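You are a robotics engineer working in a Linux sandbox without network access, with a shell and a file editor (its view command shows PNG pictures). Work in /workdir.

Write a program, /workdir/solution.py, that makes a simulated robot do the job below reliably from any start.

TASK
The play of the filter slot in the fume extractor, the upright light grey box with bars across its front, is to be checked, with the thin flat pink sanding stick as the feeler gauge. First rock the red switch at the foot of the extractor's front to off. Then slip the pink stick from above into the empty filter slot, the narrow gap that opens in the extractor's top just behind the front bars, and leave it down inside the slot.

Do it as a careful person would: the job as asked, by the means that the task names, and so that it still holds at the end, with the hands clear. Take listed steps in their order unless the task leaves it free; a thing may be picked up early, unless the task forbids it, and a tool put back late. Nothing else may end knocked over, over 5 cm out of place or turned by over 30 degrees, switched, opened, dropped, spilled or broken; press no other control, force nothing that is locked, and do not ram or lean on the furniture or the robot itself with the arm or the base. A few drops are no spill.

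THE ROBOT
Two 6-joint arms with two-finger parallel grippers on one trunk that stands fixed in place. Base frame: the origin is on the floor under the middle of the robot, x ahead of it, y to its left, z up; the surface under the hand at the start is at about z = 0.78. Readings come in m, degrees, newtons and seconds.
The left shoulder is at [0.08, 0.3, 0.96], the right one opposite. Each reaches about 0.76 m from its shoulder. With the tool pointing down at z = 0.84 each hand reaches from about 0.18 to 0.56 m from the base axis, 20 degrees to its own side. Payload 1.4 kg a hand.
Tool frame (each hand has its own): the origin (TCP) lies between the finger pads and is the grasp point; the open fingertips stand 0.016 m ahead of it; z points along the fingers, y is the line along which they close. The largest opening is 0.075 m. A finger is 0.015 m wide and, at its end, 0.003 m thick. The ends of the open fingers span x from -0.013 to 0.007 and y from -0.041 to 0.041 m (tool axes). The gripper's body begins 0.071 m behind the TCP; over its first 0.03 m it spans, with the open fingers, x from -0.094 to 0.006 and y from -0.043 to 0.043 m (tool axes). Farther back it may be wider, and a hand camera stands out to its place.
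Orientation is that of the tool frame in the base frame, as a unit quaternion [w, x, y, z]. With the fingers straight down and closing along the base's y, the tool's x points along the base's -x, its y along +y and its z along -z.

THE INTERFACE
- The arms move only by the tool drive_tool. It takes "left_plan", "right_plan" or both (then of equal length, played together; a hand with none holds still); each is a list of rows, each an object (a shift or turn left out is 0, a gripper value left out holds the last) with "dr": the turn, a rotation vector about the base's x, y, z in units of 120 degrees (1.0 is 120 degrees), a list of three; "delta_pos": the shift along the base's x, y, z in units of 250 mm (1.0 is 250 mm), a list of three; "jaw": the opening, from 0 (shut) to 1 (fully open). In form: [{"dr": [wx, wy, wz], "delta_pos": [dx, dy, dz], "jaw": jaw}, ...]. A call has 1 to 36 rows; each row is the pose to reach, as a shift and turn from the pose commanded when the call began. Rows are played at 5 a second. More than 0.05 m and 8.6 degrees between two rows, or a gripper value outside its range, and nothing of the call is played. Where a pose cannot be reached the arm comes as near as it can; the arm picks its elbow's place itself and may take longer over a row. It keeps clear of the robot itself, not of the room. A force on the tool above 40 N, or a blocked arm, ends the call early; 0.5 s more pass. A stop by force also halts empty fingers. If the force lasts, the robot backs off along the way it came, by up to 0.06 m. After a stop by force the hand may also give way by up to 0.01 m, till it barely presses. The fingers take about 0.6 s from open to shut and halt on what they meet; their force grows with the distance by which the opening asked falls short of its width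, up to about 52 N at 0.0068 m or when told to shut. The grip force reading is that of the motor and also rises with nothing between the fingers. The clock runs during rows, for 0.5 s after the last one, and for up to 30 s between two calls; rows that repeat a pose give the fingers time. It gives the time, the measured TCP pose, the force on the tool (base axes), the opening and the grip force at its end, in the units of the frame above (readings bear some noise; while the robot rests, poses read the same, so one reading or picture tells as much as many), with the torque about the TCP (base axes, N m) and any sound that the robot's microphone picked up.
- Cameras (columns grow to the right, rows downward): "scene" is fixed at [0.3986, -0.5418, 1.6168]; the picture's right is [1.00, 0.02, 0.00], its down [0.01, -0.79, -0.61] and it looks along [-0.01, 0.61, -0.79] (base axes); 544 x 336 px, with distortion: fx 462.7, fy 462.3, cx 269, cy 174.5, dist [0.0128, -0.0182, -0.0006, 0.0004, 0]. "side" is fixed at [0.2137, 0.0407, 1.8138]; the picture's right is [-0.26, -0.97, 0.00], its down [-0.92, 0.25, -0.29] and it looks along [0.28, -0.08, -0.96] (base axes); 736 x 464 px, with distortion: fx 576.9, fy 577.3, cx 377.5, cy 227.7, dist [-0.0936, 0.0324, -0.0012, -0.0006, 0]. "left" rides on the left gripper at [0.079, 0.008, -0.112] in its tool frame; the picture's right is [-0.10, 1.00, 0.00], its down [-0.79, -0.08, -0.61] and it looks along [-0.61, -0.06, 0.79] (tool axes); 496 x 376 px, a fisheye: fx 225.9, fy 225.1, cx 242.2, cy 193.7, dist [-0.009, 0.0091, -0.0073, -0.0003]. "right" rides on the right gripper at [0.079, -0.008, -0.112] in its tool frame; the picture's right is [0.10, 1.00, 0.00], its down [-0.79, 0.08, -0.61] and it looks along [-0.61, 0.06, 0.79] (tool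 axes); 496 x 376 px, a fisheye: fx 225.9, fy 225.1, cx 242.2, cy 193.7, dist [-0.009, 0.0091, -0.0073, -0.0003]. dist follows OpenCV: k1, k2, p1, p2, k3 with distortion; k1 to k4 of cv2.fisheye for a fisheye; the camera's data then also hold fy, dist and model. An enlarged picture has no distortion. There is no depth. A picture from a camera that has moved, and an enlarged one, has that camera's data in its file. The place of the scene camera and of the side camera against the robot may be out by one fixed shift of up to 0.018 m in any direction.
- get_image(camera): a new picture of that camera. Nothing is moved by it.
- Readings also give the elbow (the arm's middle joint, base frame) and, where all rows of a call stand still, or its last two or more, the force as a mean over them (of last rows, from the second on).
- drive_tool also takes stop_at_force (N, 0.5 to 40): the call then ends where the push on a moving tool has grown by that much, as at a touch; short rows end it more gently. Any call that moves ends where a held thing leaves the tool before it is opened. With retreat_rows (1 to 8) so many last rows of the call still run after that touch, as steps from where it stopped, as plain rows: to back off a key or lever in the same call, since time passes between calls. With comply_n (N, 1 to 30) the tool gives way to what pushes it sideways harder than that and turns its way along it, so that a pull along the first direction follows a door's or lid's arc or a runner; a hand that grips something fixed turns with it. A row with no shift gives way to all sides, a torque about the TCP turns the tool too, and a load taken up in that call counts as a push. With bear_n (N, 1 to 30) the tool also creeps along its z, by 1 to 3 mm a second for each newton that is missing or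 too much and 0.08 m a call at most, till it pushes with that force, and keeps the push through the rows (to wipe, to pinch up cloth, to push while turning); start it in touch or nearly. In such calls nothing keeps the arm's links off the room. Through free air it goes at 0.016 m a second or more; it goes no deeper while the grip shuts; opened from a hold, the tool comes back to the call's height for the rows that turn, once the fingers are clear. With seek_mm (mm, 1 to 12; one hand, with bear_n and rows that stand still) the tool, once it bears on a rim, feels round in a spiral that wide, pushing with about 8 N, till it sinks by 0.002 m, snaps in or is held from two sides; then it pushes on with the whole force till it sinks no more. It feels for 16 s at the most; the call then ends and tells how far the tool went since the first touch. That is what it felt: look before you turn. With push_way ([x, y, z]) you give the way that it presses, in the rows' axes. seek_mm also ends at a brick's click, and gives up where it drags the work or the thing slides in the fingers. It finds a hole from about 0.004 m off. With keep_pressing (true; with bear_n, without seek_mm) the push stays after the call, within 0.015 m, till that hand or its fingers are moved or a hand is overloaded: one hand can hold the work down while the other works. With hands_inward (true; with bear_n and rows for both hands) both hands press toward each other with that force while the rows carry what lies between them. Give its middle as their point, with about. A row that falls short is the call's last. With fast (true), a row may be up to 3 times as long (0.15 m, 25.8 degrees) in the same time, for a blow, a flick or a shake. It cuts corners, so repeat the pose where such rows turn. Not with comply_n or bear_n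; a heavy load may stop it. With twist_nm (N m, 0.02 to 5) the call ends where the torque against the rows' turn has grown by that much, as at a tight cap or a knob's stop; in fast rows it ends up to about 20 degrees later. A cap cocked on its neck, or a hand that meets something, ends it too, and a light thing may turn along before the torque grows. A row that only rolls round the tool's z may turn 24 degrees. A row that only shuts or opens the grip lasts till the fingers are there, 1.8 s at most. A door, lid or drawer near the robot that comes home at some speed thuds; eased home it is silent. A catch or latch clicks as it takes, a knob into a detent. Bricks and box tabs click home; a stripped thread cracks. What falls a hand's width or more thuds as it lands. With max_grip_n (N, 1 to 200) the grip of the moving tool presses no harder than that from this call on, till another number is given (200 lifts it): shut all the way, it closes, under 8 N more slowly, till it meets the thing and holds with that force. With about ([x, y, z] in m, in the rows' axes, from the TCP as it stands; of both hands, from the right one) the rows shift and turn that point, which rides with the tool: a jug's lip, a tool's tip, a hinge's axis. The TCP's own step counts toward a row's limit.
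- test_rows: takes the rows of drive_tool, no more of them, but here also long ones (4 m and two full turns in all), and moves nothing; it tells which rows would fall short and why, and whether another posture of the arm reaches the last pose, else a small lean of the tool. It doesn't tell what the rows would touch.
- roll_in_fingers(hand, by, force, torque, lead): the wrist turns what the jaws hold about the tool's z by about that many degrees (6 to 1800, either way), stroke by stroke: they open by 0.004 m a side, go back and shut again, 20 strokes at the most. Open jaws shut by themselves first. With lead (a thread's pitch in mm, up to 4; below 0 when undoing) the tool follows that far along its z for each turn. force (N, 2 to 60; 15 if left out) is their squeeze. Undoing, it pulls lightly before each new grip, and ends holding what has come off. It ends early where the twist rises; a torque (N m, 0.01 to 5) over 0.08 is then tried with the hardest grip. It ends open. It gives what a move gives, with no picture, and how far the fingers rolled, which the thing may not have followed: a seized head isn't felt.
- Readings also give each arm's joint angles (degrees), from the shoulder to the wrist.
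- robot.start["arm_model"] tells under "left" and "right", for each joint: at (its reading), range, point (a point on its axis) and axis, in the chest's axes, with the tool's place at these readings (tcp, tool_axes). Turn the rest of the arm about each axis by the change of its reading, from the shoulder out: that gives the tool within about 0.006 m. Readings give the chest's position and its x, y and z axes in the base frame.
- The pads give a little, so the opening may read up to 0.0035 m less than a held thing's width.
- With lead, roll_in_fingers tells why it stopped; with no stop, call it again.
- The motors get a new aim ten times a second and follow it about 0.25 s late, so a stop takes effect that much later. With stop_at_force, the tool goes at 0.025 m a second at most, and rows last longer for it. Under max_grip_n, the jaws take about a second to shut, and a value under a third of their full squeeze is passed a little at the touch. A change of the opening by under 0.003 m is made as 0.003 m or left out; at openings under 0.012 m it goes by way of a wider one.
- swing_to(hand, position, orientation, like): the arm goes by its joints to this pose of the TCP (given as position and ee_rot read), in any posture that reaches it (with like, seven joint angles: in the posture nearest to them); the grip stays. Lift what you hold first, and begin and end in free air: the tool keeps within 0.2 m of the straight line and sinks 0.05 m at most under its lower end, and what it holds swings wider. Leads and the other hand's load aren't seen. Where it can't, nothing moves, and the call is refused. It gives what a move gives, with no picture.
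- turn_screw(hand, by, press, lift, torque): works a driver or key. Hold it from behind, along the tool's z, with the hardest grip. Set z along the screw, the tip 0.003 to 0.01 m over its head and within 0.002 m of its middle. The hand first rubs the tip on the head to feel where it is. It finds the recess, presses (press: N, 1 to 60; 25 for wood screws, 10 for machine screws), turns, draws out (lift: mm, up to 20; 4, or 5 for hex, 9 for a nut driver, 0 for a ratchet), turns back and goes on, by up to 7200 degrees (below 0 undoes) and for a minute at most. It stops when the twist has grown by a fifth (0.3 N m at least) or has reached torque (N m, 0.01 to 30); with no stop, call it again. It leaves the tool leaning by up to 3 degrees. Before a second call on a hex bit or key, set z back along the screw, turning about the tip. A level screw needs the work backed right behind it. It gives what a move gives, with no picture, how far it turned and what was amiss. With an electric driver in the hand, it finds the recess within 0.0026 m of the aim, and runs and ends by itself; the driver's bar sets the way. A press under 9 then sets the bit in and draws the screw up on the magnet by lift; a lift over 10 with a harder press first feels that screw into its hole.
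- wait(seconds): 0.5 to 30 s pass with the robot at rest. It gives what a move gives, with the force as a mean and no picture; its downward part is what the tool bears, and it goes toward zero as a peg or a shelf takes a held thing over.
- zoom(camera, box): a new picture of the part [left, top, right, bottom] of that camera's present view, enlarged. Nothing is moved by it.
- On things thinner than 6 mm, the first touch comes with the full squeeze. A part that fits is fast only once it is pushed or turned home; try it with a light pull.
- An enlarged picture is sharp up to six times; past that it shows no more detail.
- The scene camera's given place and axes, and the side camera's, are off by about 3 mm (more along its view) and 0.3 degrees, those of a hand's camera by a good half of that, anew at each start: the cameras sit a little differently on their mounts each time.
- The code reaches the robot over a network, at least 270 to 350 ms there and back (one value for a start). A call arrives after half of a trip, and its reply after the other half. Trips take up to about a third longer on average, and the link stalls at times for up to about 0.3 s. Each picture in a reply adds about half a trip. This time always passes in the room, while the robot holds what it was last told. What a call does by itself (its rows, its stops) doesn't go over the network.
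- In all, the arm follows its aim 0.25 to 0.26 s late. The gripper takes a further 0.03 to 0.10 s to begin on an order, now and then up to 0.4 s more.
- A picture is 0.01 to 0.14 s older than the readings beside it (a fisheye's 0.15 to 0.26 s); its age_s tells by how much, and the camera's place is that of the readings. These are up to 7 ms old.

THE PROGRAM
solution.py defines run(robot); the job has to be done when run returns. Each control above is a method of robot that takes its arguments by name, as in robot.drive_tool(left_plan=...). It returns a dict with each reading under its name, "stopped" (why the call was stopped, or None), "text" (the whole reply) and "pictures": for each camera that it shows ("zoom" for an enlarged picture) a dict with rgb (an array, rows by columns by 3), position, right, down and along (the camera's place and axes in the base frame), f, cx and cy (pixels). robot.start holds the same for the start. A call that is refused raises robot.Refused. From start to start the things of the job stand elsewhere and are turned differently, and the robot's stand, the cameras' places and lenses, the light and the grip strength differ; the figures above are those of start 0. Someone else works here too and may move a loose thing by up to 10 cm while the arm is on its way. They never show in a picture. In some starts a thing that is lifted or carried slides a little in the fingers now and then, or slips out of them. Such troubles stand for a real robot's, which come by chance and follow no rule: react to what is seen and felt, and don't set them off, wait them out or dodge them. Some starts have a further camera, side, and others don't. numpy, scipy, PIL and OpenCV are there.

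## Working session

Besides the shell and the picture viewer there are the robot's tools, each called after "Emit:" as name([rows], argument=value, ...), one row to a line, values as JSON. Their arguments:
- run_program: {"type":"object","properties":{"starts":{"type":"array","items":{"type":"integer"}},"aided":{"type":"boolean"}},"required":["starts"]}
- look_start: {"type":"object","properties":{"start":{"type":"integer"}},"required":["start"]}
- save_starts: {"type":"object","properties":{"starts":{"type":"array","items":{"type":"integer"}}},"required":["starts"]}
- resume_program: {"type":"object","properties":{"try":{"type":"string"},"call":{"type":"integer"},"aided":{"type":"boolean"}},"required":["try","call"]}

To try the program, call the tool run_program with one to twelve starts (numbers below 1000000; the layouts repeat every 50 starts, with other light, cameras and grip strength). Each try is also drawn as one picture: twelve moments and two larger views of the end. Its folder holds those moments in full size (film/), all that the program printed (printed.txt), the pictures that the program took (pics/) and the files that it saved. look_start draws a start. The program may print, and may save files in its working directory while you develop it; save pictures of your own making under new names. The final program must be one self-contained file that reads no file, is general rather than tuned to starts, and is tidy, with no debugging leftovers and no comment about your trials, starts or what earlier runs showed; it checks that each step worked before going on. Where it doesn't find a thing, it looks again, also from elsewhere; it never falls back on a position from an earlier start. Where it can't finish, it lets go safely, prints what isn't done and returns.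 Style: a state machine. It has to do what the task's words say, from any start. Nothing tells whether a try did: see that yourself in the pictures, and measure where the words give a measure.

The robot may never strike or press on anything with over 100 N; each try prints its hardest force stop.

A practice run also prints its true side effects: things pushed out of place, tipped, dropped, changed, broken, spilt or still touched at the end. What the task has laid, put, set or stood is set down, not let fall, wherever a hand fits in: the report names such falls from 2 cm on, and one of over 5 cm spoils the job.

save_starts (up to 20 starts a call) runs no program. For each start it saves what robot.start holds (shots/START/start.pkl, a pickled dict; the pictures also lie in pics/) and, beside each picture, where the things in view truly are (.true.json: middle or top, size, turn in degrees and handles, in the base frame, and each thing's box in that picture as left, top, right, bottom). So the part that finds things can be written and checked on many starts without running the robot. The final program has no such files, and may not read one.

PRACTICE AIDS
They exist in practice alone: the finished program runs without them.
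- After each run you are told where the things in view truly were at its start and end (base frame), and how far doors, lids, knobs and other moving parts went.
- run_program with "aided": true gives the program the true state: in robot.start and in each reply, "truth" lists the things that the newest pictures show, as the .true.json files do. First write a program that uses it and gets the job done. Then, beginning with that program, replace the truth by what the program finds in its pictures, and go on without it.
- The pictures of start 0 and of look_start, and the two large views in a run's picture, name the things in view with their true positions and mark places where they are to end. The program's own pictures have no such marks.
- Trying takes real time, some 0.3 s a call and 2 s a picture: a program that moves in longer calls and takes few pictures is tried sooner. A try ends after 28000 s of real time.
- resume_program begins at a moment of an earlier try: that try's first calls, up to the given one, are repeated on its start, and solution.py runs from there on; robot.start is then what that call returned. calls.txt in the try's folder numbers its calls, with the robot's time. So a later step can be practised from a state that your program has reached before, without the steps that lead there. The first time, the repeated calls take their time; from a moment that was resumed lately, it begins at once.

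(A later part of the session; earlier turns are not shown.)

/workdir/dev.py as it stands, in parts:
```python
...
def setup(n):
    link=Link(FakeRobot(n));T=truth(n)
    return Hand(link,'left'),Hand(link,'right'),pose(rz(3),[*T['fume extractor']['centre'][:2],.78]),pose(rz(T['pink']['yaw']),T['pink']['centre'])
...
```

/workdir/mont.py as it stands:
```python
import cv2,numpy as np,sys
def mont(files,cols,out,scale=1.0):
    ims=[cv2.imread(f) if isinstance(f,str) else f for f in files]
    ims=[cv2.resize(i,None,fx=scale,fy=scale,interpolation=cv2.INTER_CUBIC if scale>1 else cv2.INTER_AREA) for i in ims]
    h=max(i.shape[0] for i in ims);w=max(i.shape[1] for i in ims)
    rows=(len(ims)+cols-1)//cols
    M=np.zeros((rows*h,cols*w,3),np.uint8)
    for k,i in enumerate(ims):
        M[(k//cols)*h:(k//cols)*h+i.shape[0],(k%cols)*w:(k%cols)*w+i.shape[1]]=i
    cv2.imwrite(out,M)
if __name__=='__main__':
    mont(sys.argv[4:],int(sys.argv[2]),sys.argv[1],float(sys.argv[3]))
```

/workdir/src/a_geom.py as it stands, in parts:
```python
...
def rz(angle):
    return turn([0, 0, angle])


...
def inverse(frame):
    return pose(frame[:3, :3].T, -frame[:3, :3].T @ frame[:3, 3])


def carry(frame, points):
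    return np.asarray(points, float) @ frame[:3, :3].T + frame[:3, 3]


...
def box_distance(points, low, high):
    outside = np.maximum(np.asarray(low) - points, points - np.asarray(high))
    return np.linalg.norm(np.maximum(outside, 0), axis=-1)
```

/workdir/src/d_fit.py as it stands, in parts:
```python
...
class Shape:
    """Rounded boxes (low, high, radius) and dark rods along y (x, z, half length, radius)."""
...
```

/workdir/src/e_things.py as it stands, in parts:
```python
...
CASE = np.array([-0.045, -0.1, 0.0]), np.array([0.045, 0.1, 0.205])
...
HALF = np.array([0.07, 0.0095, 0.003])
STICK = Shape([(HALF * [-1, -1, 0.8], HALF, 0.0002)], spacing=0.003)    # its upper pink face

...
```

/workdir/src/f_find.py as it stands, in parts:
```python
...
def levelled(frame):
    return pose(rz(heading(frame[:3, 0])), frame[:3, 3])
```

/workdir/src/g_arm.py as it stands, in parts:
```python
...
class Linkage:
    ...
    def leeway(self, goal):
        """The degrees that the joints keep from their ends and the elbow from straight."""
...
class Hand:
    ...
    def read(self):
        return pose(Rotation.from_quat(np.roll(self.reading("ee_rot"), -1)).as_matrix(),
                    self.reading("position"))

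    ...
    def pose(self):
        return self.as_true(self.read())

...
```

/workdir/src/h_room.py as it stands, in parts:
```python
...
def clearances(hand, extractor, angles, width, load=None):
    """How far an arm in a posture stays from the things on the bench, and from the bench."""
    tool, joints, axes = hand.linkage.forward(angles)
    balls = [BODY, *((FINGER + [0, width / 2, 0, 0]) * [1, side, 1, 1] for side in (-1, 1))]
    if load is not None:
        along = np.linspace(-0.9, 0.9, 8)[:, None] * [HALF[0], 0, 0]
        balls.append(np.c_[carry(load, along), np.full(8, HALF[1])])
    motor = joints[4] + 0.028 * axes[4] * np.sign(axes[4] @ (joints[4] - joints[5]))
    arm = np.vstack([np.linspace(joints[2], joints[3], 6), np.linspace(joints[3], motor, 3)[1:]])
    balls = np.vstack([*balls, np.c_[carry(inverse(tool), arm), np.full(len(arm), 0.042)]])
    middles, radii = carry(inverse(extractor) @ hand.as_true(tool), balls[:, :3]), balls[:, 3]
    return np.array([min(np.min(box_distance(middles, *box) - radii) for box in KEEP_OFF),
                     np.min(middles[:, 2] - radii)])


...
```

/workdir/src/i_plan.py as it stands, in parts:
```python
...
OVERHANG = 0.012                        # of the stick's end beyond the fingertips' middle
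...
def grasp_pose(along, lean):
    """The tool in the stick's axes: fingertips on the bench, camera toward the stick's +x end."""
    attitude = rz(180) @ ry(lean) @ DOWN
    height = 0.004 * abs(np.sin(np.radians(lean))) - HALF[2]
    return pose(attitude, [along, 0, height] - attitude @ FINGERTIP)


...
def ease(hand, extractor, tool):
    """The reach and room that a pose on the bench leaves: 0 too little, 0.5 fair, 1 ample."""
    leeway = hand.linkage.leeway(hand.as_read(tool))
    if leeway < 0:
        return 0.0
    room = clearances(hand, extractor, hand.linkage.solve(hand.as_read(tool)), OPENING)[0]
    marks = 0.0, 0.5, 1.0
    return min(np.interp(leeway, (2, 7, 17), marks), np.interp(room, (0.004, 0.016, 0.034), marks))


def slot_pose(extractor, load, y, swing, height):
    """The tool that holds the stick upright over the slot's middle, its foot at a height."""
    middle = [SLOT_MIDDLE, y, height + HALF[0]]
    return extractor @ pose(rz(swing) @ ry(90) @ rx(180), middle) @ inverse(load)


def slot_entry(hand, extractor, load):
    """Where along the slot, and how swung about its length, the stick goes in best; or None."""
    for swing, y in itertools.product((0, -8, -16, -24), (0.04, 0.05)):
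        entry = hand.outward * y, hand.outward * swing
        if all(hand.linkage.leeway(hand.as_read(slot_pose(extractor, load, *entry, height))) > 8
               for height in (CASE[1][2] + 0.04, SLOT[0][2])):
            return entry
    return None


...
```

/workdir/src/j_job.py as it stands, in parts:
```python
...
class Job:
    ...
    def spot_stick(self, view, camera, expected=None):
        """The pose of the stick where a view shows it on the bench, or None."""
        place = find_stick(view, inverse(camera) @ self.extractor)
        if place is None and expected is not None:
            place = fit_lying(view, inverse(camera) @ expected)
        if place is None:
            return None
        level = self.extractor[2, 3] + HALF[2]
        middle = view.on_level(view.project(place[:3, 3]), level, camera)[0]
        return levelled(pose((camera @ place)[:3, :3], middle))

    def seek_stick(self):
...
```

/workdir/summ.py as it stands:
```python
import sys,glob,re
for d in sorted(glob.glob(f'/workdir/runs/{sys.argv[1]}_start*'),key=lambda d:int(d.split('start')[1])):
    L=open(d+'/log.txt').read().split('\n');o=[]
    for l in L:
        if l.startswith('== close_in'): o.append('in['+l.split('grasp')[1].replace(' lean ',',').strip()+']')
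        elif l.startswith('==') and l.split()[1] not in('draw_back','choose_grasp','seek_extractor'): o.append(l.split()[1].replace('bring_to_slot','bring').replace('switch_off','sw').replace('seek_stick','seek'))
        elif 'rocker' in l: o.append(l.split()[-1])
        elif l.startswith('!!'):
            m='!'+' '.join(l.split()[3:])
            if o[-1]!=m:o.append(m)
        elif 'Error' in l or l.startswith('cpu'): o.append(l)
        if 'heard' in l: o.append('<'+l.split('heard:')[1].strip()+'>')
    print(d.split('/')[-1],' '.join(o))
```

Emit:
run_program(starts=[108,210,312,417,519,622,701,805], aided=true)

```text
start 108: the program ran to its end; ended at 540 s after 257 calls; force stops 0; side effects: none; picture: runs/015_start108/film.png
truly, at the start (base frame, m): extractor switch middle [0.527, -0.163, 0.803], turned to 12.0 degrees (shut -12.0, open 12.0); sanding stick middle [0.485, 0.066, 0.783], turned 71.0 degrees; extractor filter slot top [0.546, -0.094, 0.824], turned -87.0 degrees; airbrush needle stop middle [0.645, 0.295, 0.939], turned to 0.0 degrees (shut 0.0, open 270.0); fume extractor cord middle [0.626, -0.222, 0.807]; fume extractor middle [0.574, -0.093, 0.882], turned -87.0 degrees; sanding stick middle [0.655, -0.274, 0.783], turned -90.0 degrees; extractor rotor middle [0.587, -0.092, 0.899], turned to 0.1 degrees (shut 0.0, open 360.0); airbrush holder middle [0.677, 0.315, 0.852], turned -90.0 degrees; airbrush middle [0.691, 0.345, 0.908], turned -134.0 degrees; sanding stick middle [0.685, -0.27, 0.783], turned -92.0 degrees; fume extractor plug middle [0.697, -0.161, 0.801], turned -83.0 degrees; pressure knob middle [0.745, -0.23, 0.916], turned to 150.0 degrees (shut 0.0, open 300.0); braided air hose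 middle [0.675, 0.074, 0.799]; airbrush cup lid middle [0.73, 0.175, 0.785], turned -90.0 degrees; tank drain lever middle [0.798, -0.308, 0.864], turned to 0.0 degrees (shut 0.0, open 90.0)
truly, at the end (base frame, m): extractor switch middle [0.527, -0.164, 0.802], turned to -12.0 degrees (shut -12.0, open 12.0); sanding stick middle [0.508, -0.044, 0.847], turned 2.0 degrees; extractor filter slot top [0.546, -0.095, 0.824], turned -87.0 degrees; extractor rotor middle [0.587, -0.092, 0.899], turned to 0.1 degrees (shut 0.0, open 360.0); fume extractor cord middle [0.626, -0.222, 0.807]; fume extractor middle [0.574, -0.093, 0.882], turned -87.0 degrees
truly, parts that move: extractor switch turns from -12 (shut) to 12 (open) degrees: 12 at the start, -12 to 12 on the way, -12 at the end; airbrush needle stop turns from 0 (shut) to 270 (open) degrees: 0 at the start, 0 to 0 on the way, 0 at the end; extractor rotor turns from 0 (shut) to 360 (open) degrees: 0.1 at the start, 0.1 to 0.1 on the way, 0.1 at the end; pressure knob turns from 0 (shut) to 300 (open) degrees: 150 at the start, 150 to 150 on the way, 150 at the end; tank drain lever turns from 0 (shut) to 90 (open) degrees: 0 at the start, 0 to 0 on the way, 0 at the end; compressor switch turns from -12 (shut) to 12 (open) degrees: 12 at the start, 12 to 12 on the way, 12 at the end; airbrush trigger turns from 0 (shut) to 22 (open) degrees: -0 at the start, -0 to -0 on the way, -0 at the end
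forced slip in call 0 row 18 of 23
Setback in bring_to_slot: the stick slipped from the fingers.
Setback in choose_grasp: no hand can take the stick where it lies.
Setback in choose_grasp: no hand can take the stick where it lies.
Setback in choose_grasp: no hand can take the stick where it lies.
Setback in choose_grasp: no hand can take the stick where it lies.
Setback in choose_grasp: no hand can take the stick where it lies.
Setback in choose_grasp: no hand can take the stick where it lies.
Setback in choose_grasp: no hand can take the stick where it lies.
Setback in choose_grasp: no hand can take the stick where it lies.
Setback in close_in: the stick is not where it was.
Setback in choose_grasp: no hand can take the stick where it lies.
Not done: the pink stick is not seen in the filter slot.

start 210: the program ran to its end; ended at 247 s after 158 calls; force stops 0; side effects: none; picture: runs/015_start210/film.png
truly, at the start (base frame, m): extractor switch middle [0.427, -0.113, 0.803], turned to 12.0 degrees (shut -12.0, open 12.0); sanding stick middle [0.422, 0.139, 0.783], turned 29.0 degrees; extractor filter slot top [0.446, -0.044, 0.824], turned -87.0 degrees; fume extractor cord middle [0.526, -0.172, 0.807]; sanding stick middle [0.555, -0.224, 0.783], turned -90.0 degrees; airbrush holder middle [0.577, 0.365, 0.852], turned -90.0 degrees; airbrush middle [0.591, 0.395, 0.908], turned -134.0 degrees; sanding stick middle [0.585, -0.22, 0.783], turned -92.0 degrees; airbrush trigger middle [0.605, 0.404, 0.919], turned to -0.0 degrees (shut 0.0, open 22.0); braided air hose middle [0.575, 0.124, 0.799]; airbrush cup lid middle [0.63, 0.225, 0.785], turned -90.0 degrees; fume extractor middle [0.474, -0.043, 0.882], turned -87.0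 degrees; extractor rotor middle [0.487, -0.042, 0.899], turned to 0.1 degrees (shut 0.0, open 360.0); pressure knob middle [0.645, -0.18, 0.916], turned to 150.0 degrees (shut 0.0, open 300.0); fume extractor plug middle [0.597, -0.111, 0.801], turned -83.0 degrees; spring cover plate middle [0.682, 0.221, 0.844], turned -90.0 degrees
truly, at the end (base frame, m): extractor switch middle [0.427, -0.113, 0.802], turned to -12.0 degrees (shut -12.0, open 12.0); sanding stick middle [0.445, -0.004, 0.895], turned 105.0 degrees; extractor filter slot top [0.446, -0.044, 0.824], turned -87.0 degrees; airbrush needle stop middle [0.545, 0.345, 0.939], turned to 0.0 degrees (shut 0.0, open 270.0); airbrush middle [0.591, 0.395, 0.908], turned -134.0 degrees; airbrush trigger middle [0.605, 0.404, 0.919], turned to -0.0 degrees (shut 0.0, open 22.0); fume extractor cord middle [0.526, -0.172, 0.807]; airbrush holder middle [0.577, 0.365, 0.852], turned -90.0 degrees; sanding stick middle [0.555, -0.224, 0.783], turned -90.0 degrees; extractor rotor middle [0.487, -0.042, 0.899], turned to 0.0 degrees (shut 0.0, open 360.0); fume extractor middle [0.474, -0.043, 0.882], turned -87.0 degrees; sanding stick middle [0.585, -0.22, 0.783], turned -92.0 degrees; pressure knob middle [0.645, -0.18, 0.916], turned to 150.0 degrees (shut 0.0, open 300.0)
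truly, parts that move: extractor switch turns from -12 (shut) to 12 (open) degrees: 12 at the start, -12 to 12 on the way, -12 at the end; airbrush trigger turns from 0 (shut) to 22 (open) degrees: -0 at the start, -0 to -0 on the way, -0 at the end; extractor rotor turns from 0 (shut) to 360 (open) degrees: 0.1 at the start, 0 to 0.1 on the way, 0 at the end; pressure knob turns from 0 (shut) to 300 (open) degrees: 150 at the start, 150 to 150 on the way, 150 at the end; tank drain lever turns from 0 (shut) to 90 (open) degrees: 0 at the start, 0 to 0 on the way, 0 at the end; compressor switch turns from -12 (shut) to 12 (open) degrees: 12 at the start, 12 to 12 on the way, 12 at the end; airbrush needle stop turns from 0 (shut) to 270 (open) degrees: 0 at the start, 0 to 0 on the way, 0 at the end
forced slip in call 0 row 8 of 31
Setback in bring_to_slot: the stick slipped from the fingers.

start 312: the program ran to its end; ended at 267 s after 171 calls; force stops 0; side effects: none; picture: runs/015_start312/film.png
truly, at the start (base frame, m): extractor switch middle [0.477, -0.163, 0.803], turned to 12.0 degrees (shut -12.0, open 12.0); sanding stick middle [0.442, 0.145, 0.783], turned -124.0 degrees; extractor filter slot top [0.496, -0.094, 0.824], turned -87.0 degrees; airbrush needle stop middle [0.595, 0.295, 0.939], turned to 0.0 degrees (shut 0.0, open 270.0); fume extractor cord middle [0.576, -0.222, 0.807]; sanding stick middle [0.605, -0.274, 0.783], turned -90.0 degrees; airbrush holder middle [0.627, 0.315, 0.852], turned -90.0 degrees; fume extractor middle [0.524, -0.093, 0.882], turned -87.0 degrees; extractor rotor middle [0.537, -0.092, 0.899], turned to 0.1 degrees (shut 0.0, open 360.0); airbrush middle [0.641, 0.345, 0.908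], turned -134.0 degrees; sanding stick middle [0.635, -0.27, 0.783], turned -92.0 degrees; airbrush trigger middle [0.655, 0.354, 0.919], turned to -0.0 degrees (shut 0.0, open 22.0); fume extractor plug middle [0.647, -0.161, 0.801], turned -83.0 degrees; pressure knob middle [0.695, -0.23, 0.916], turned to 150.0 degrees (shut 0.0, open 300.0); airbrush cup lid middle [0.68, 0.175, 0.785], turned -90.0 degrees; braided air hose middle [0.625, 0.074, 0.799]
truly, at the end (base frame, m): extractor switch middle [0.477, -0.163, 0.802], turned to -12.0 degrees (shut -12.0, open 12.0); sanding stick middle [0.498, -0.054, 0.895], turned 6.0 degrees; extractor filter slot top [0.496, -0.094, 0.824], turned -87.0 degrees; airbrush needle stop middle [0.595, 0.295, 0.939], turned to 0.0 degrees (shut 0.0, open 270.0); fume extractor cord middle [0.576, -0.222, 0.807]; extractor rotor middle [0.537, -0.092, 0.899], turned to 0.0 degrees (shut 0.0, open 360.0); fume extractor middle [0.524, -0.093, 0.882], turned -87.0 degrees; airbrush middle [0.641, 0.345, 0.908], turned -134.0 degrees; airbrush trigger middle [0.655, 0.354, 0.919], turned to -0.0 degrees (shut 0.0, open 22.0); sanding stick middle [0.605, -0.274, 0.783], turned -90.0 degrees; airbrush holder middle [0.627, 0.315, 0.852], turned -90.0 degrees; sanding stick middle [0.635, -0.27, 0.783], turned -92.0 degrees
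truly, parts that move: extractor switch turns from -12 (shut) to 12 (open) degrees: 12 at the start, -12 to 12 on the way, -12 at the end; airbrush needle stop turns from 0 (shut) to 270 (open) degrees: 0 at the start, 0 to 0 on the way, 0 at the end; extractor rotor turns from 0 (shut) to 360 (open) degrees: 0.1 at the start, 0 to 0.1 on the way, 0 at the end; airbrush trigger turns from 0 (shut) to 22 (open) degrees: -0 at the start, -0 to -0 on the way, -0 at the end; pressure knob turns from 0 (shut) to 300 (open) degrees: 150 at the start, 150 to 150 on the way, 150 at the end; tank drain lever turns from 0 (shut) to 90 (open) degrees: 0 at the start, 0 to 0 on the way, 0 at the end; compressor switch turns from -12 (shut) to 12 (open) degrees: 12 at the start, 12 to 12 on the way, 12 at the end
forced slip in call 2 row 1 of 8
Setback in bring_to_slot: the stick slipped from the fingers.

start 417: the program ran to its end; ended at 276 s after 176 calls; force stops 0; side effects: none; picture: runs/015_start417/film.png
truly, at the start (base frame, m): extractor switch middle [0.477, -0.163, 0.803], turned to 12.0 degrees (shut -12.0, open 12.0); sanding stick middle [0.463, 0.124, 0.783], turned -96.0 degrees; extractor filter slot top [0.496, -0.094, 0.824], turned -87.0 degrees; fume extractor cord middle [0.576, -0.222, 0.807]; sanding stick middle [0.605, -0.274, 0.783], turned -90.0 degrees; airbrush holder middle [0.627, 0.315, 0.852], turned -90.0 degrees; fume extractor middle [0.524, -0.093, 0.882], turned -87.0 degrees; extractor rotor middle [0.537, -0.092, 0.899], turned to 0.1 degrees (shut 0.0, open 360.0); airbrush middle [0.641, 0.345, 0.908], turned -134.0 degrees; sanding stick middle [0.635, -0.27, 0.783], turned -92.0 degrees; airbrush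 trigger middle [0.655, 0.354, 0.919], turned to -0.0 degrees (shut 0.0, open 22.0); fume extractor plug middle [0.647, -0.161, 0.801], turned -83.0 degrees; pressure knob middle [0.695, -0.23, 0.916], turned to 150.0 degrees (shut 0.0, open 300.0); airbrush cup lid middle [0.68, 0.175, 0.785], turned -90.0 degrees; braided air hose middle [0.625, 0.074, 0.799]; toothpick with putty middle [0.699, 0.411, 0.783], turned 59.0 degrees
truly, at the end (base frame, m): extractor switch middle [0.477, -0.163, 0.802], turned to -12.0 degrees (shut -12.0, open 12.0); sanding stick middle [0.498, -0.057, 0.895], turned -100.0 degrees; extractor filter slot top [0.496, -0.094, 0.824], turned -87.0 degrees; airbrush needle stop middle [0.595, 0.295, 0.939], turned to 0.0 degrees (shut 0.0, open 270.0); fume extractor cord middle [0.576, -0.222, 0.807]; extractor rotor middle [0.537, -0.092, 0.899], turned to 0.1 degrees (shut 0.0, open 360.0); fume extractor middle [0.524, -0.093, 0.882], turned -87.0 degrees; airbrush middle [0.641, 0.345, 0.908], turned -134.0 degrees; airbrush trigger middle [0.655, 0.354, 0.919], turned to -0.0 degrees (shut 0.0, open 22.0); sanding stick middle [0.605, -0.274, 0.783], turned -90.0 degrees; airbrush holder middle [0.627, 0.315, 0.852], turned -90.0 degrees; sanding stick middle [0.635, -0.27, 0.783], turned -92.0 degrees
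truly, parts that move: extractor switch turns from -12 (shut) to 12 (open) degrees: 12 at the start, -12 to 12 on the way, -12 at the end; extractor rotor turns from 0 (shut) to 360 (open) degrees: 0.1 at the start, 0.1 to 0.1 on the way, 0.1 at the end; airbrush trigger turns from 0 (shut) to 22 (open) degrees: -0 at the start, -0 to -0 on the way, -0 at the end; pressure knob turns from 0 (shut) to 300 (open) degrees: 150 at the start, 150 to 150 on the way, 150 at the end; tank drain lever turns from 0 (shut) to 90 (open) degrees: 0 at the start, 0 to 0 on the way, 0 at the end; compressor switch turns from -12 (shut) to 12 (open) degrees: 12 at the start, 12 to 12 on the way, 12 at the end; airbrush needle stop turns from 0 (shut) to 270 (open) degrees: 0 at the start, 0 to 0 on the way, 0 at the end
forced slip in call 3 row 0 of 4
Setback in bring_to_slot: the stick slipped from the fingers.

start 519: the program ran to its end; ended at 208 s after 130 calls; force stops 0; side effects: none; picture: runs/015_start519/film.png
truly, at the start (base frame, m): extractor switch middle [0.477, -0.163, 0.803], turned to 12.0 degrees (shut -12.0, open 12.0); sanding stick middle [0.46, 0.14, 0.783], turned -133.0 degrees; extractor filter slot top [0.496, -0.094, 0.824], turned -87.0 degrees; airbrush needle stop middle [0.595, 0.295, 0.939], turned to 0.0 degrees (shut 0.0, open 270.0); fume extractor cord middle [0.576, -0.222, 0.807]; sanding stick middle [0.605, -0.274, 0.783], turned -90.0 degrees; airbrush holder middle [0.627, 0.315, 0.852], turned -90.0 degrees; fume extractor middle [0.524, -0.093, 0.882], turned -87.0 degrees; extractor rotor middle [0.537, -0.092, 0.899], turned to 0.1 degrees (shut 0.0, open 360.0); sanding stick middle [0.635, -0.27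, 0.783], turned -92.0 degrees; airbrush middle [0.641, 0.345, 0.908], turned -134.0 degrees; fume extractor plug middle [0.647, -0.161, 0.801], turned -83.0 degrees; pressure knob middle [0.695, -0.23, 0.916], turned to 150.0 degrees (shut 0.0, open 300.0); airbrush cup lid middle [0.68, 0.175, 0.785], turned -90.0 degrees; braided air hose middle [0.625, 0.074, 0.799]; tank drain lever middle [0.748, -0.308, 0.864], turned to 0.0 degrees (shut 0.0, open 90.0)
truly, at the end (base frame, m): extractor switch middle [0.477, -0.163, 0.802], turned to -12.0 degrees (shut -12.0, open 12.0); sanding stick middle [0.496, -0.056, 0.895], turned -85.0 degrees; extractor filter slot top [0.496, -0.094, 0.824], turned -87.0 degrees; airbrush needle stop middle [0.595, 0.295, 0.939], turned to 0.0 degrees (shut 0.0, open 270.0); airbrush middle [0.641, 0.345, 0.908], turned -134.0 degrees; airbrush trigger middle [0.655, 0.354, 0.919], turned to -0.0 degrees (shut 0.0, open 22.0); fume extractor cord middle [0.576, -0.222, 0.807]; extractor rotor middle [0.537, -0.092, 0.899], turned to 0.1 degrees (shut 0.0, open 360.0); fume extractor middle [0.524, -0.093, 0.882], turned -87.0 degrees; airbrush holder middle [0.627, 0.315, 0.852], turned -90.0 degrees; sanding stick middle [0.605, -0.274, 0.783], turned -90.0 degrees; sanding stick middle [0.635, -0.27, 0.783], turned -92.0 degrees
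truly, parts that move: extractor switch turns from -12 (shut) to 12 (open) degrees: 12 at the start, -12 to 12 on the way, -12 at the end; airbrush needle stop turns from 0 (shut) to 270 (open) degrees: 0 at the start, 0 to 0 on the way, 0 at the end; extractor rotor turns from 0 (shut) to 360 (open) degrees: 0.1 at the start, 0.1 to 0.1 on the way, 0.1 at the end; pressure knob turns from 0 (shut) to 300 (open) degrees: 150 at the start, 150 to 150 on the way, 150 at the end; tank drain lever turns from 0 (shut) to 90 (open) degrees: 0 at the start, 0 to 0 on the way, 0 at the end; compressor switch turns from -12 (shut) to 12 (open) degrees: 12 at the start, 12 to 12 on the way, 12 at the end; airbrush trigger turns from 0 (shut) to 22 (open) degrees: -0 at the start, -0 to -0 on the way, -0 at the end
forced slip in call 0 row 8 of 30
Setback in bring_to_slot: the stick slipped from the fingers.

start 622: the program ran to its end; ended at 647 s after 301 calls; force stops 0; side effects: none; picture: runs/015_start622/film.png
truly, at the start (base frame, m): extractor switch middle [0.477, -0.163, 0.803], turned to 12.0 degrees (shut -12.0, open 12.0); sanding stick middle [0.424, 0.209, 0.783], turned -122.0 degrees; extractor filter slot top [0.496, -0.094, 0.824], turned -87.0 degrees; airbrush needle stop middle [0.595, 0.295, 0.939], turned to 0.0 degrees (shut 0.0, open 270.0); fume extractor cord middle [0.576, -0.222, 0.807]; sanding stick middle [0.605, -0.274, 0.783], turned -90.0 degrees; airbrush holder middle [0.627, 0.315, 0.852], turned -90.0 degrees; fume extractor middle [0.524, -0.093, 0.882], turned -87.0 degrees; extractor rotor middle [0.537, -0.092, 0.899], turned to 0.1 degrees (shut 0.0, open 360.0); airbrush middle [0.641, 0.345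, 0.908], turned -134.0 degrees; sanding stick middle [0.635, -0.27, 0.783], turned -92.0 degrees; fume extractor plug middle [0.647, -0.161, 0.801], turned -83.0 degrees; pressure knob middle [0.695, -0.23, 0.916], turned to 150.0 degrees (shut 0.0, open 300.0); airbrush cup lid middle [0.68, 0.175, 0.785], turned -90.0 degrees; braided air hose middle [0.625, 0.074, 0.799]; tank drain lever middle [0.748, -0.308, 0.864], turned to 0.0 degrees (shut 0.0, open 90.0)
truly, at the end (base frame, m): extractor switch middle [0.495, -0.185, 0.802], turned to -12.0 degrees (shut -12.0, open 12.0); sanding stick middle [0.448, -0.108, 0.789], turned -78.0 degrees; extractor filter slot top [0.516, -0.116, 0.824], turned -89.0 degrees; airbrush needle stop middle [0.595, 0.295, 0.939], turned to 0.0 degrees (shut 0.0, open 270.0); airbrush middle [0.641, 0.345, 0.908], turned -134.0 degrees; airbrush holder middle [0.627, 0.315, 0.852], turned -90.0 degrees; fume extractor cord middle [0.592, -0.244, 0.807]; extractor rotor middle [0.557, -0.116, 0.899], turned to 0.0 degrees (shut 0.0, open 360.0); sanding stick middle [0.605, -0.274, 0.783], turned -90.0 degrees; fume extractor middle [0.544, -0.116, 0.882], turned -89.0 degrees; sanding stick middle [0.635, -0.27, 0.783], turned -92.0 degrees; model stowage box middle [0.61, 0.6, 0.79], turned -80.0 degrees; pressure knob middle [0.695, -0.23, 0.916], turned to 150.0 degrees (shut 0.0, open 300.0)
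truly, parts that move: extractor switch turns from -12 (shut) to 12 (open) degrees: 12 at the start, -12 to 12 on the way, -12 at the end; airbrush needle stop turns from 0 (shut) to 270 (open) degrees: 0 at the start, 0 to 0 on the way, 0 at the end; extractor rotor turns from 0 (shut) to 360 (open) degrees: 0.1 at the start, 0 to 0.1 on the way, 0 at the end; pressure knob turns from 0 (shut) to 300 (open) degrees: 150 at the start, 150 to 150 on the way, 150 at the end; tank drain lever turns from 0 (shut) to 90 (open) degrees: 0 at the start, 0 to 0 on the way, 0 at the end; compressor switch turns from -12 (shut) to 12 (open) degrees: 12 at the start, 12 to 12 on the way, 12 at the end; airbrush trigger turns from 0 (shut) to 22 (open) degrees: -0 at the start, -0 to -0 on the way, -0 at the end
forced slip in call 3 row 1 of 8
Setback in bring_to_slot: the stick slipped from the fingers.
Setback in close_in: the stick is not where it was.
Setback in close_in: the stick is no longer under the hand.
Setback in close_in: the stick is no longer under the hand.
Setback in close_in: the stick is no longer under the hand.
Setback in close_in: the stick is no longer under the hand.
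Setback in close_in: the stick is no longer under the hand.
Setback in close_in: the stick is no longer under the hand.
Setback in close_in: the stick is no longer under the hand.
Setback in close_in: the stick is no longer under the hand.
Setback in close_in: the stick is no longer under the hand.
Not done: the pink stick is not seen in the filter slot.

start 701: the program ran to its end; ended at 322 s after 200 calls; force stops 0; side effects: none; picture: runs/015_start701/film.png
truly, at the start (base frame, m): extractor switch middle [0.427, -0.163, 0.803], turned to 12.0 degrees (shut -12.0, open 12.0); sanding stick middle [0.401, 0.206, 0.783], turned -92.0 degrees; extractor filter slot top [0.446, -0.094, 0.824], turned -87.0 degrees; fume extractor cord middle [0.526, -0.222, 0.807]; sanding stick middle [0.555, -0.274, 0.783], turned -90.0 degrees; airbrush holder middle [0.577, 0.315, 0.852], turned -90.0 degrees; airbrush middle [0.591, 0.345, 0.908], turned -134.0 degrees; sanding stick middle [0.585, -0.27, 0.783], turned -92.0 degrees; airbrush trigger middle [0.605, 0.354, 0.919], turned to -0.0 degrees (shut 0.0, open 22.0); fume extractor middle [0.474, -0.093, 0.882], turned -87.0 degrees; extractor rotor middle [0.487, -0.092, 0.899], turned to 0.1 degrees (shut 0.0, open 360.0); fume extractor plug middle [0.597, -0.161, 0.801], turned -83.0 degrees; pressure knob middle [0.645, -0.23, 0.916], turned to 150.0 degrees (shut 0.0, open 300.0); airbrush cup lid middle [0.63, 0.175, 0.785], turned -90.0 degrees; braided air hose middle [0.575, 0.074, 0.799]; tank drain lever middle [0.698, -0.308, 0.864], turned to 0.0 degrees (shut 0.0, open 90.0)
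truly, at the end (base frame, m): extractor switch middle [0.427, -0.164, 0.802], turned to -12.0 degrees (shut -12.0, open 12.0); sanding stick middle [0.453, -0.132, 0.895], turned -84.0 degrees; extractor filter slot top [0.446, -0.095, 0.824], turned -87.0 degrees; fume extractor cord middle [0.526, -0.222, 0.807]; airbrush middle [0.591, 0.345, 0.908], turned -134.0 degrees; airbrush trigger middle [0.605, 0.354, 0.919], turned to -0.0 degrees (shut 0.0, open 22.0); extractor rotor middle [0.487, -0.093, 0.899], turned to 0.1 degrees (shut 0.0, open 360.0); sanding stick middle [0.555, -0.274, 0.783], turned -90.0 degrees; fume extractor middle [0.474, -0.093, 0.882], turned -87.0 degrees; airbrush holder middle [0.577, 0.315, 0.852], turned -90.0 degrees; sanding stick middle [0.585, -0.27, 0.783], turned -92.0 degrees; pressure knob middle [0.645, -0.23, 0.916], turned to 150.0 degrees (shut 0.0, open 300.0); fume extractor plug middle [0.597, -0.161, 0.801], turned -83.0 degrees; model stowage box middle [0.56, 0.6, 0.79], turned -80.0 degrees
truly, parts that move: extractor switch turns from -12 (shut) to 12 (open) degrees: 12 at the start, -12 to 12 on the way, -12 at the end; airbrush trigger turns from 0 (shut) to 22 (open) degrees: -0 at the start, -0 to -0 on the way, -0 at the end; extractor rotor turns from 0 (shut) to 360 (open) degrees: 0.1 at the start, 0.1 to 0.1 on the way, 0.1 at the end; pressure knob turns from 0 (shut) to 300 (open) degrees: 150 at the start, 150 to 150 on the way, 150 at the end; tank drain lever turns from 0 (shut) to 90 (open) degrees: 0 at the start, 0 to 0 on the way, 0 at the end; compressor switch turns from -12 (shut) to 12 (open) degrees: 12 at the start, 12 to 12 on the way, 12 at the end; airbrush needle stop turns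 from 0 (shut) to 270 (open) degrees: 0 at the start, 0 to 0 on the way, 0 at the end
forced slip in call 4 row 0 of 5
Setback in bring_to_slot: the stick slipped from the fingers.

start 805: the program ran to its end; ended at 211 s after 138 calls; force stops 0; side effects: none; picture: runs/015_start805/film.png
truly, at the start (base frame, m): extractor switch middle [0.427, -0.213, 0.803], turned to 12.0 degrees (shut -12.0, open 12.0); sanding stick middle [0.397, 0.124, 0.783], turned -155.0 degrees; extractor filter slot top [0.446, -0.144, 0.824], turned -87.0 degrees; airbrush needle stop middle [0.545, 0.245, 0.939], turned to 0.0 degrees (shut 0.0, open 270.0); airbrush holder middle [0.577, 0.265, 0.852], turned -90.0 degrees; airbrush middle [0.591, 0.295, 0.908], turned -134.0 degrees; airbrush trigger middle [0.605, 0.304, 0.919], turned to -0.0 degrees (shut 0.0, open 22.0); fume extractor cord middle [0.526, -0.272, 0.807]; fume extractor middle [0.474, -0.143, 0.882], turned -87.0 degrees; extractor rotor middle [0.487, -0.142, 0.899], turned to 0.1 degrees (shut 0.0, open 360.0); sanding stick middle [0.555, -0.324, 0.783], turned -90.0 degrees; sanding stick middle [0.585, -0.32, 0.783], turned -92.0 degrees; airbrush cup lid middle [0.63, 0.125, 0.785], turned -90.0 degrees; model stowage box middle [0.56, 0.55, 0.79], turned -80.0 degrees; fume extractor plug middle [0.597, -0.211, 0.801], turned -83.0 degrees; pressure knob middle [0.645, -0.28, 0.916], turned to 150.0 degrees (shut 0.0, open 300.0)
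truly, at the end (base frame, m): extractor switch middle [0.427, -0.213, 0.802], turned to -12.0 degrees (shut -12.0, open 12.0); sanding stick middle [0.451, -0.098, 0.895], turned 78.0 degrees; extractor filter slot top [0.446, -0.144, 0.824], turned -87.0 degrees; airbrush needle stop middle [0.545, 0.245, 0.939], turned to 0.0 degrees (shut 0.0, open 270.0); extractor rotor middle [0.487, -0.142, 0.899], turned to 0.1 degrees (shut 0.0, open 360.0); fume extractor cord middle [0.526, -0.272, 0.807]; fume extractor middle [0.474, -0.143, 0.882], turned -87.0 degrees; airbrush middle [0.591, 0.295, 0.908], turned -134.0 degrees; airbrush trigger middle [0.605, 0.304, 0.919], turned to -0.0 degrees (shut 0.0, open 22.0); sanding stick middle [0.555, -0.324, 0.783], turned -90.0 degrees; airbrush holder middle [0.577, 0.265, 0.852], turned -90.0 degrees; sanding stick middle [0.585, -0.32, 0.783], turned -92.0 degrees; pressure knob middle [0.645, -0.28, 0.916], turned to 150.0 degrees (shut 0.0, open 300.0); model stowage box middle [0.56, 0.55, 0.79], turned -80.0 degrees; fume extractor plug middle [0.597, -0.211, 0.801], turned -83.0 degrees; long side armour plate middle [0.553, 0.619, 0.782], turned -84.0 degrees
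truly, parts that move: extractor switch turns from -12 (shut) to 12 (open) degrees: 12 at the start, -12 to 12 on the way, -12 at the end; airbrush needle stop turns from 0 (shut) to 270 (open) degrees: 0 at the start, 0 to 0 on the way, 0 at the end; airbrush trigger turns from 0 (shut) to 22 (open) degrees: -0 at the start, -0 to -0 on the way, -0 at the end; extractor rotor turns from 0 (shut) to 360 (open) degrees: 0.1 at the start, 0.1 to 0.1 on the way, 0.1 at the end; pressure knob turns from 0 (shut) to 300 (open) degrees: 150 at the start, 150 to 150 on the way, 150 at the end; tank drain lever turns from 0 (shut) to 90 (open) degrees: 0 at the start, 0 to 0 on the way, 0 at the end; compressor switch turns from -12 (shut) to 12 (open) degrees: 12 at the start, 12 to 12 on the way, 12 at the end
forced slip in call 0 row 3 of 31
Setback in bring_to_slot: the stick slipped from the fingers.
```

```bash
cd /workdir && python3 summ.py 015 | cut -c1-330; for n in 210 312 417 519 701 805 622 108; do echo "-- $n"; sed -n '/!! setback bring/,$p' runs/015_start$n/log.txt | grep -m1 TRUE; done;  sed -n '/!! setback bring/,$p' runs/015_start622/log.txt | sed -n '/== seek_stick/,$p' | head -64 | cut -c1-130
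```

```text
015_start108 sw 12 <click> -8 seek in[-58,15 direct] take bring !the stick slipped from the fingers recover check seek !no hand can take the stick where it lies recover check seek !no hand can take the stick where it lies recover check seek !no hand can take the stick where it lies recover check seek !no hand can take the stick 
015_start210 sw 11 <click> -9 seek in[-58,15 direct] take bring !the stick slipped from the fingers recover check seek in[0,-30 shift] take lay_handy in[-58,15 direct] take bring lower let_go check -7 finish cpu 25
015_start312 sw 11 <click> -9 seek in[-58,15 direct] take bring !the stick slipped from the fingers recover check seek in[0,-15 shift] take lay_handy in[-58,15 direct] take bring lower let_go check -8 finish cpu 25
015_start417 sw 11 <click> -8 seek in[0,-15 shift] take lay_handy in[-58,15 direct] take bring !the stick slipped from the fingers recover check seek in[-58,15 direct] take bring lower let_go check -9 finish cpu 24
015_start519 sw 11 <click> -9 seek in[-58,15 direct] take bring !the stick slipped from the fingers recover check seek in[-58,15 direct] take bring lower let_go check -9 finish cpu 19
015_start622 sw 11 <click> -9 seek in[-58,15 direct] take bring !the stick slipped from the fingers recover check seek in[58,-40 shift] !the stick is not where it was recover check seek in[-58,15 shift] !the stick is no longer under the hand recover check seek in[-58,15 shift] !the stick is no longer under the hand recover check
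015_start701 sw 11 <click> -9 seek in[0,0 shift] take lay_handy in[-58,15 direct] take bring !the stick slipped from the fingers recover check seek in[20,-40 shift] take lay_handy in[-58,15 direct] take bring lower let_go check -7 finish cpu 34
015_start805 sw 11 <click> -9 seek in[-58,15 direct] take bring !the stick slipped from the fingers recover check seek in[-58,15 direct] take bring lower let_go check -10 finish cpu 20
-- 210
  look 13 r  TRUE [-57.4 203.3   3. ] yaw 67.0 tilt 0 foot 0
-- 312
  look 16 r  TRUE [-183.6   30.7    3. ] yaw 170.0 tilt 0 foot 0
-- 417
  look 23 r  TRUE [-164.2   38.6    3. ] yaw 0.0 tilt 180 foot 0
-- 519
  look 13 r  TRUE [-58.2 208.3   3. ] yaw -90.0 tilt 180 foot 0
-- 701
  look 23 r  TRUE [-110.8  -88.3    3. ] yaw 36.0 tilt 0 foot 0
-- 805
  look 13 r  TRUE [-54.1 267.2   3. ] yaw -140.0 tilt 0 foot 0
-- 622
  look 16 r  TRUE [-88.6  47.7  70. ] yaw -1.0 tilt 90 foot 0
-- 108
  look 13 r  TRUE [-63.3  52.4  67. ] yaw -1.0 tilt 72 foot 0
== seek_stick 
  107s l n10 tip [-174.   297.9  217.1] F [-2.5  1.8 -2. ] w 0.0 g 39  
  look 20 l  TRUE [-88.6  47.7  70. ] yaw -1.0 tilt 90 foot 0
    fix [-24.4  -0.9  -4.9] [-1.4 -5.3  4.4]
  112s l n9 tip [-180.7  392.4  279.1] F [ 0.1 -0.6 -1.7] w 0.0 g 39  
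  look 21 l  TRUE [-88.6  47.7  70. ] yaw -1.0 tilt 90 foot 0
    fix [-35.    7.5   0.5] [ 2.2 -5.   4.3]
  117s l n11 tip [-183.7  403.5  285.5] F [1.7 1.7 3.5] w 0.0 g 39  
  look 22 l  TRUE [-88.6  47.7  70. ] yaw -1.0 tilt 90 foot 0
    fix [-36.6   3.2   5. ] [ 0.1 -5.4  4.3]
  122s l n11 tip [-206.6  242.6  216.7] F [-2.7  3.2 -2.4] w 0.0 g 38  
  look 23 l  TRUE [-88.6  47.7  70. ] yaw -1.0 tilt 90 foot 0
== choose_grasp stick [-63.6  15.    3. ] 125
== close_in stick [-63.6  15.    3. ] 125 grasp 58 lean -40 shift
  128s l n13 tip [-81.4  63.5 106.3] F [-5.2  6.3  5.5] w 41.8 g 0  
  look 24 l  TRUE [-95.8   9.7   9. ] yaw -81.0 tilt 90 foot 0
    fix [-37.8  23.9   0.4] [-2.5 -4.7  6.8]
!! setback close_in the stick is not where it was
== recover 
  132s l n4 tip [-106.1   85.2  120.1] F [ 4.9 -2.1 -1. ] w 41.6 g 0  
  133s l n3 tip [-99.6  81.4 152.2] F [ 0.7 -1.2 -1.9] w 41.6 g 0  
== check 
  138s l n21 tip [-194.   462.   230.5] F [ 3.6 -0.6  3.2] w 41.6 g 0  
  141s r n8 tip [-220.7 -143.2  256.9] F [-1.3 -1.7 -2.2] w 0.0 g 36  
  look 25 r  TRUE [-95.8   9.7   9. ] yaw -81.0 tilt 90 foot 0
    fix [-16.3  13.4  -0.9] [ 1.5 -0.8  2. ]
  look 26 r [207, 61, 332, 195] TRUE [-95.8   9.7   9. ] yaw -81.0 tilt 90 foot 0
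  145s r n8 tip [-277.4 -251.3  221.5] F [ 0.5  2.2 -1.8] w 0.0 g 36  
  147s l n7 tip [-165.4  347.8  256.2] F [-1.6  0.9 -1.4] w 41.6 g 0  
  look 27 l  TRUE [-95.8   9.7   9. ] yaw -81.0 tilt 90 foot 0
    fix [-62.7  16.2   5.7] [-0.4 -5.3  6.4]
  look 28 l [107, 88, 199, 208] TRUE [-95.8   9.7   9. ] yaw -81.0 tilt 90 foot 0
  151s l n8 tip [-194.2  461.6  224.3] F [ 1.2 -1.   1.4] w 41.6 g 0  
    slotted False
== seek_stick 
  154s l n10 tip [-172.6  297.7  216.8] F [-2.6  0.8 -2.3] w 41.6 g 0  
  look 29 l  TRUE [-95.8   9.7   9. ] yaw -81.0 tilt 90 foot 0
    fix [-61.5  16.2  -1.9] [-1.  -5.8  6.8]
  158s l n8 tip [-179.8  393.9  282.8] F [ 1.2 -1.2 -0.8] w 41.6 g 0  
  look 30 l  TRUE [-95.8   9.7   9. ] yaw -81.0 tilt 90 foot 0
    fix [-66.   24.3  -0.4] [ 1.7 -5.2  5.7]
  164s l n12 tip [-184.4  402.6  281.5] F [1.  0.2 2.8] w 41.6 g 0  
  look 31 l  TRUE [-95.8   9.7   9. ] yaw -81.0 tilt 90 foot 0
    fix [-69.4  18.1   5. ] [-0.1 -5.4  6.1]
  169s l n11 tip [-208.1  242.6  217.8] F [-3.4  2.2 -1.9] w 41.6 g 0  
  look 32 l  TRUE [-95.8   9.7   9. ] yaw -81.0 tilt 90 foot 0
    fix [-49.2  15.5  -0.7] [-1.6 -4.8  5.3]
  173s l n8 tip [-159.6  341.4  261.4] F [ 1.8 -0.8  2.3] w 41.6 g 0  
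  look 33 l  TRUE [-95.8   9.7   9. ] yaw -81.0 tilt 90 foot 0
    fix [-63.4  16.9   5. ] [-0.3 -5.2  6.3]
  177s l n8 tip [-193.5  463.3  222.8] F [ 0.4 -2.3  2.2] w 41.6 g 0  
  180s r n10 tip [-217.6  -97.1  219.2] F [-2.3 -1.2 -2.4] w 0.0 g 36  
  look 34 r  TRUE [-95.8   9.7   9. ] yaw -81.0 tilt 90 foot 0
    fix [-17.2  17.3  -2.3] [ 0.5 -1.4  1.9]
== choose_grasp stick [-93.7  14.3   3. ] 101
== close_in stick [-93.7  14.3   3. ] -79 grasp -58 lean 15 shift
  189s r n21 tip [-104.2   71.2   86.3] F [-2.2 -2.8  0.3] w 42.4 g 0  
  look 35 r  TRUE [-95.8   9.7   9. ] yaw -81.0 tilt 90 foot 0
    fix [-39.   27.8  -7.9] [ 1.4 -3.5  3. ]
  193s r n4 tip [-100.    72.8   47.7] F [-2.1 -1.6  0.4] w 42.4 g 0  
  look 36 r  TRUE [-95.8   9.7   9. ] yaw -81.0 tilt 90 foot 0
!! setback close_in the stick is no longer under the hand
== recover 
  195s r n4 tip [-112.    71.    86.7] F [ 1.   0.6 -0.9] w 42.4 g 0  
```

View /workdir/runs/015_start622/film.png

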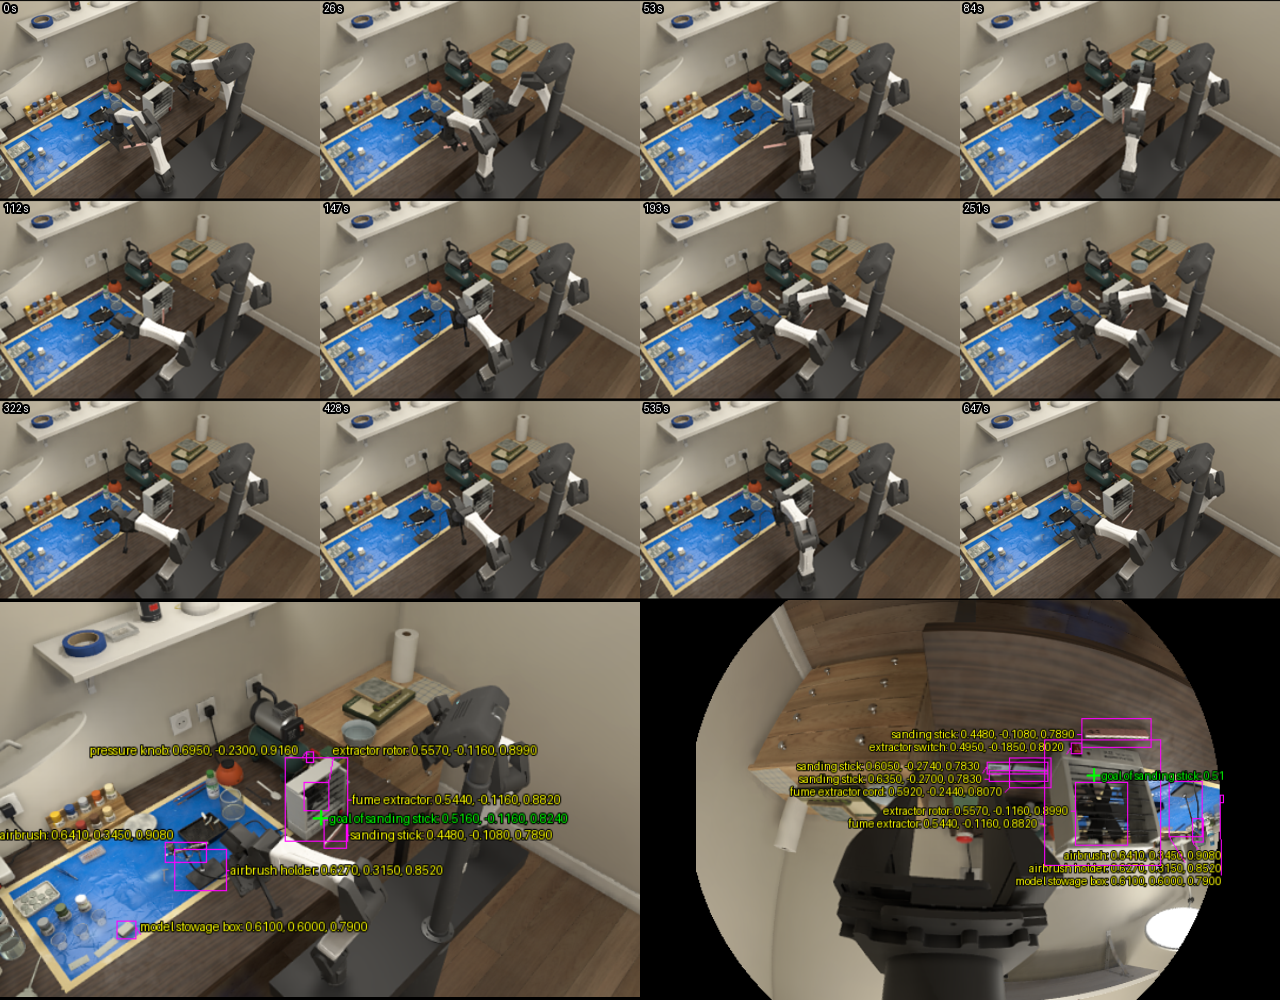

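```bash
cd /workdir && cat > t9.py <<'EOF'
from dev import *
np.set_printoptions(precision=0)
L,R,E,S=setup(0)
for lean in (15,5):
  load=inverse(grasp_pose(OVERHANG-HALF[0],lean))
  for x in (.474,.524,.574):
    for y in (-.043,-.093,-.143):
        E=pose(rz(3),[x,y,.78]);o=[]
        for sw in (0,-8,-16):
            o.append(' '.join('%3.0f'%min(L.linkage.leeway(slot_pose(E,load,yy,sw,h)) for h in (.245,.044)) for yy in (0,.01,.02,.03,.04)))
        print(lean,x,y,' | '.join(o))
EOF
python3 t9.py
```

```text
15 0.474 -0.043  31  31  32  33  33 |  39  40  41  42  42 |  49  50  51  49  47
15 0.474 -0.093  17  23  28  29  30 |  32  36  37  38  38 |  41  44  47  47  48
15 0.474 -0.143  -1  -1  -1   3  12 |   5  13  19  24  29 |  23  27  31  35  38
15 0.524 -0.043  30  34  37  38  38 |  39  42  45  47  48 |  46  48  51  53  55
15 0.524 -0.093   2  10  17  22  26 |  21  26  30  33  37 |  31  35  38  41  44
15 0.524 -0.143  -1  -1  -1  -1  -1 |  -1  -1   2  10  17 |   6  13  19  24  28
15 0.574 -0.043  15  20  24  28  31 |  26  30  33  36  39 |  34  37  39  42  44
15 0.574 -0.093  -1  -1  -1   1  10 |  -2   7  14  19  23 |  15  20  24  28  31
15 0.574 -0.143  -1  -1  -1  -1  -1 |  -1  -1  -1  -1  -1 |  -1  -1  -1   2  10
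5 0.474 -0.043  26  27  28  28  29 |  36  37  36  35  35 |  35  34  33  32  31
5 0.474 -0.093  23  24  24  25  25 |  32  33  34  34  35 |  40  39  38  37  36
5 0.474 -0.143  20  21  21  22  22 |  30  30  31  31  32 |  39  40  40  41  41
5 0.524 -0.043  32  32  33  34  35 |  41  40  39  38  37 |  37  36  36  35  34
5 0.524 -0.093  28  29  29  30  31 |  38  38  39  40  41 |  43  41  40  39  38
5 0.524 -0.143   8  15  21  26  27 |  24  29  33  36  37 |  34  38  41  44  44
5 0.574 -0.043  37  37  38  39  40 |  44  43  42  41  40 |  41  40  39  38  37
5 0.574 -0.093  20  25  29  33  36 |  31  35  38  41  44 |  38  41  44  43  42
5 0.574 -0.143  -1  -1  -2   8  15 |   4  12  18  23  28 |  19  24  28  32  36
```

```bash
cd /workdir && python3 - <<'EOF'
p='src/i_plan.py';s=open(p).read()
s=s.replace("np.interp(room, (0.004, 0.016, 0.034), marks)","np.interp(room, (0.006, 0.022, 0.038), marks)")
s=s.replace("itertools.product((0, -8, -16, -24), (0.04, 0.05))","itertools.product((0, -8, -16, -24), (0.02, 0.035, 0.05))")
open(p,'w').write(s)
p='src/j_job.py';s=open(p).read()
s=s.replace('''        return levelled(pose((camera @ place)[:3, :3], middle))
''','''        stick = levelled(pose((camera @ place)[:3, :3], middle))
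        core = carry(inverse(self.extractor) @ stick, 0.8 * SPINE)
        return stick if box_distance(core, *CASE).min() > 0 else None
''')
open(p,'w').write(s)
p='src/e_things.py';s=open(p).read()
s=s.replace('''STICK = Shape(''','''SPINE = np.linspace(-1, 1, 9)[:, None] * [HALF[0], 0, 0]
STICK = Shape(''')
open(p,'w').write(s)
p='src/h_room.py';s=open(p).read()
s=s.replace('''        along = np.linspace(-0.9, 0.9, 8)[:, None] * [HALF[0], 0, 0]
        balls.append(np.c_[carry(load, along), np.full(8, HALF[1])])''','''        balls.append(np.c_[carry(load, 0.9 * SPINE), np.full(len(SPINE), HALF[1])])''')
open(p,'w').write(s)
EOF
export OMP_NUM_THREADS=1 OPENBLAS_NUM_THREADS=1; python3 t13.py 1; ./build.sh tail.py
```

```text
moved 0 n 30 none 0 direct 8 right 0 tight 0 spot<.9 1 tmax 2.5
1416 solution.py
```

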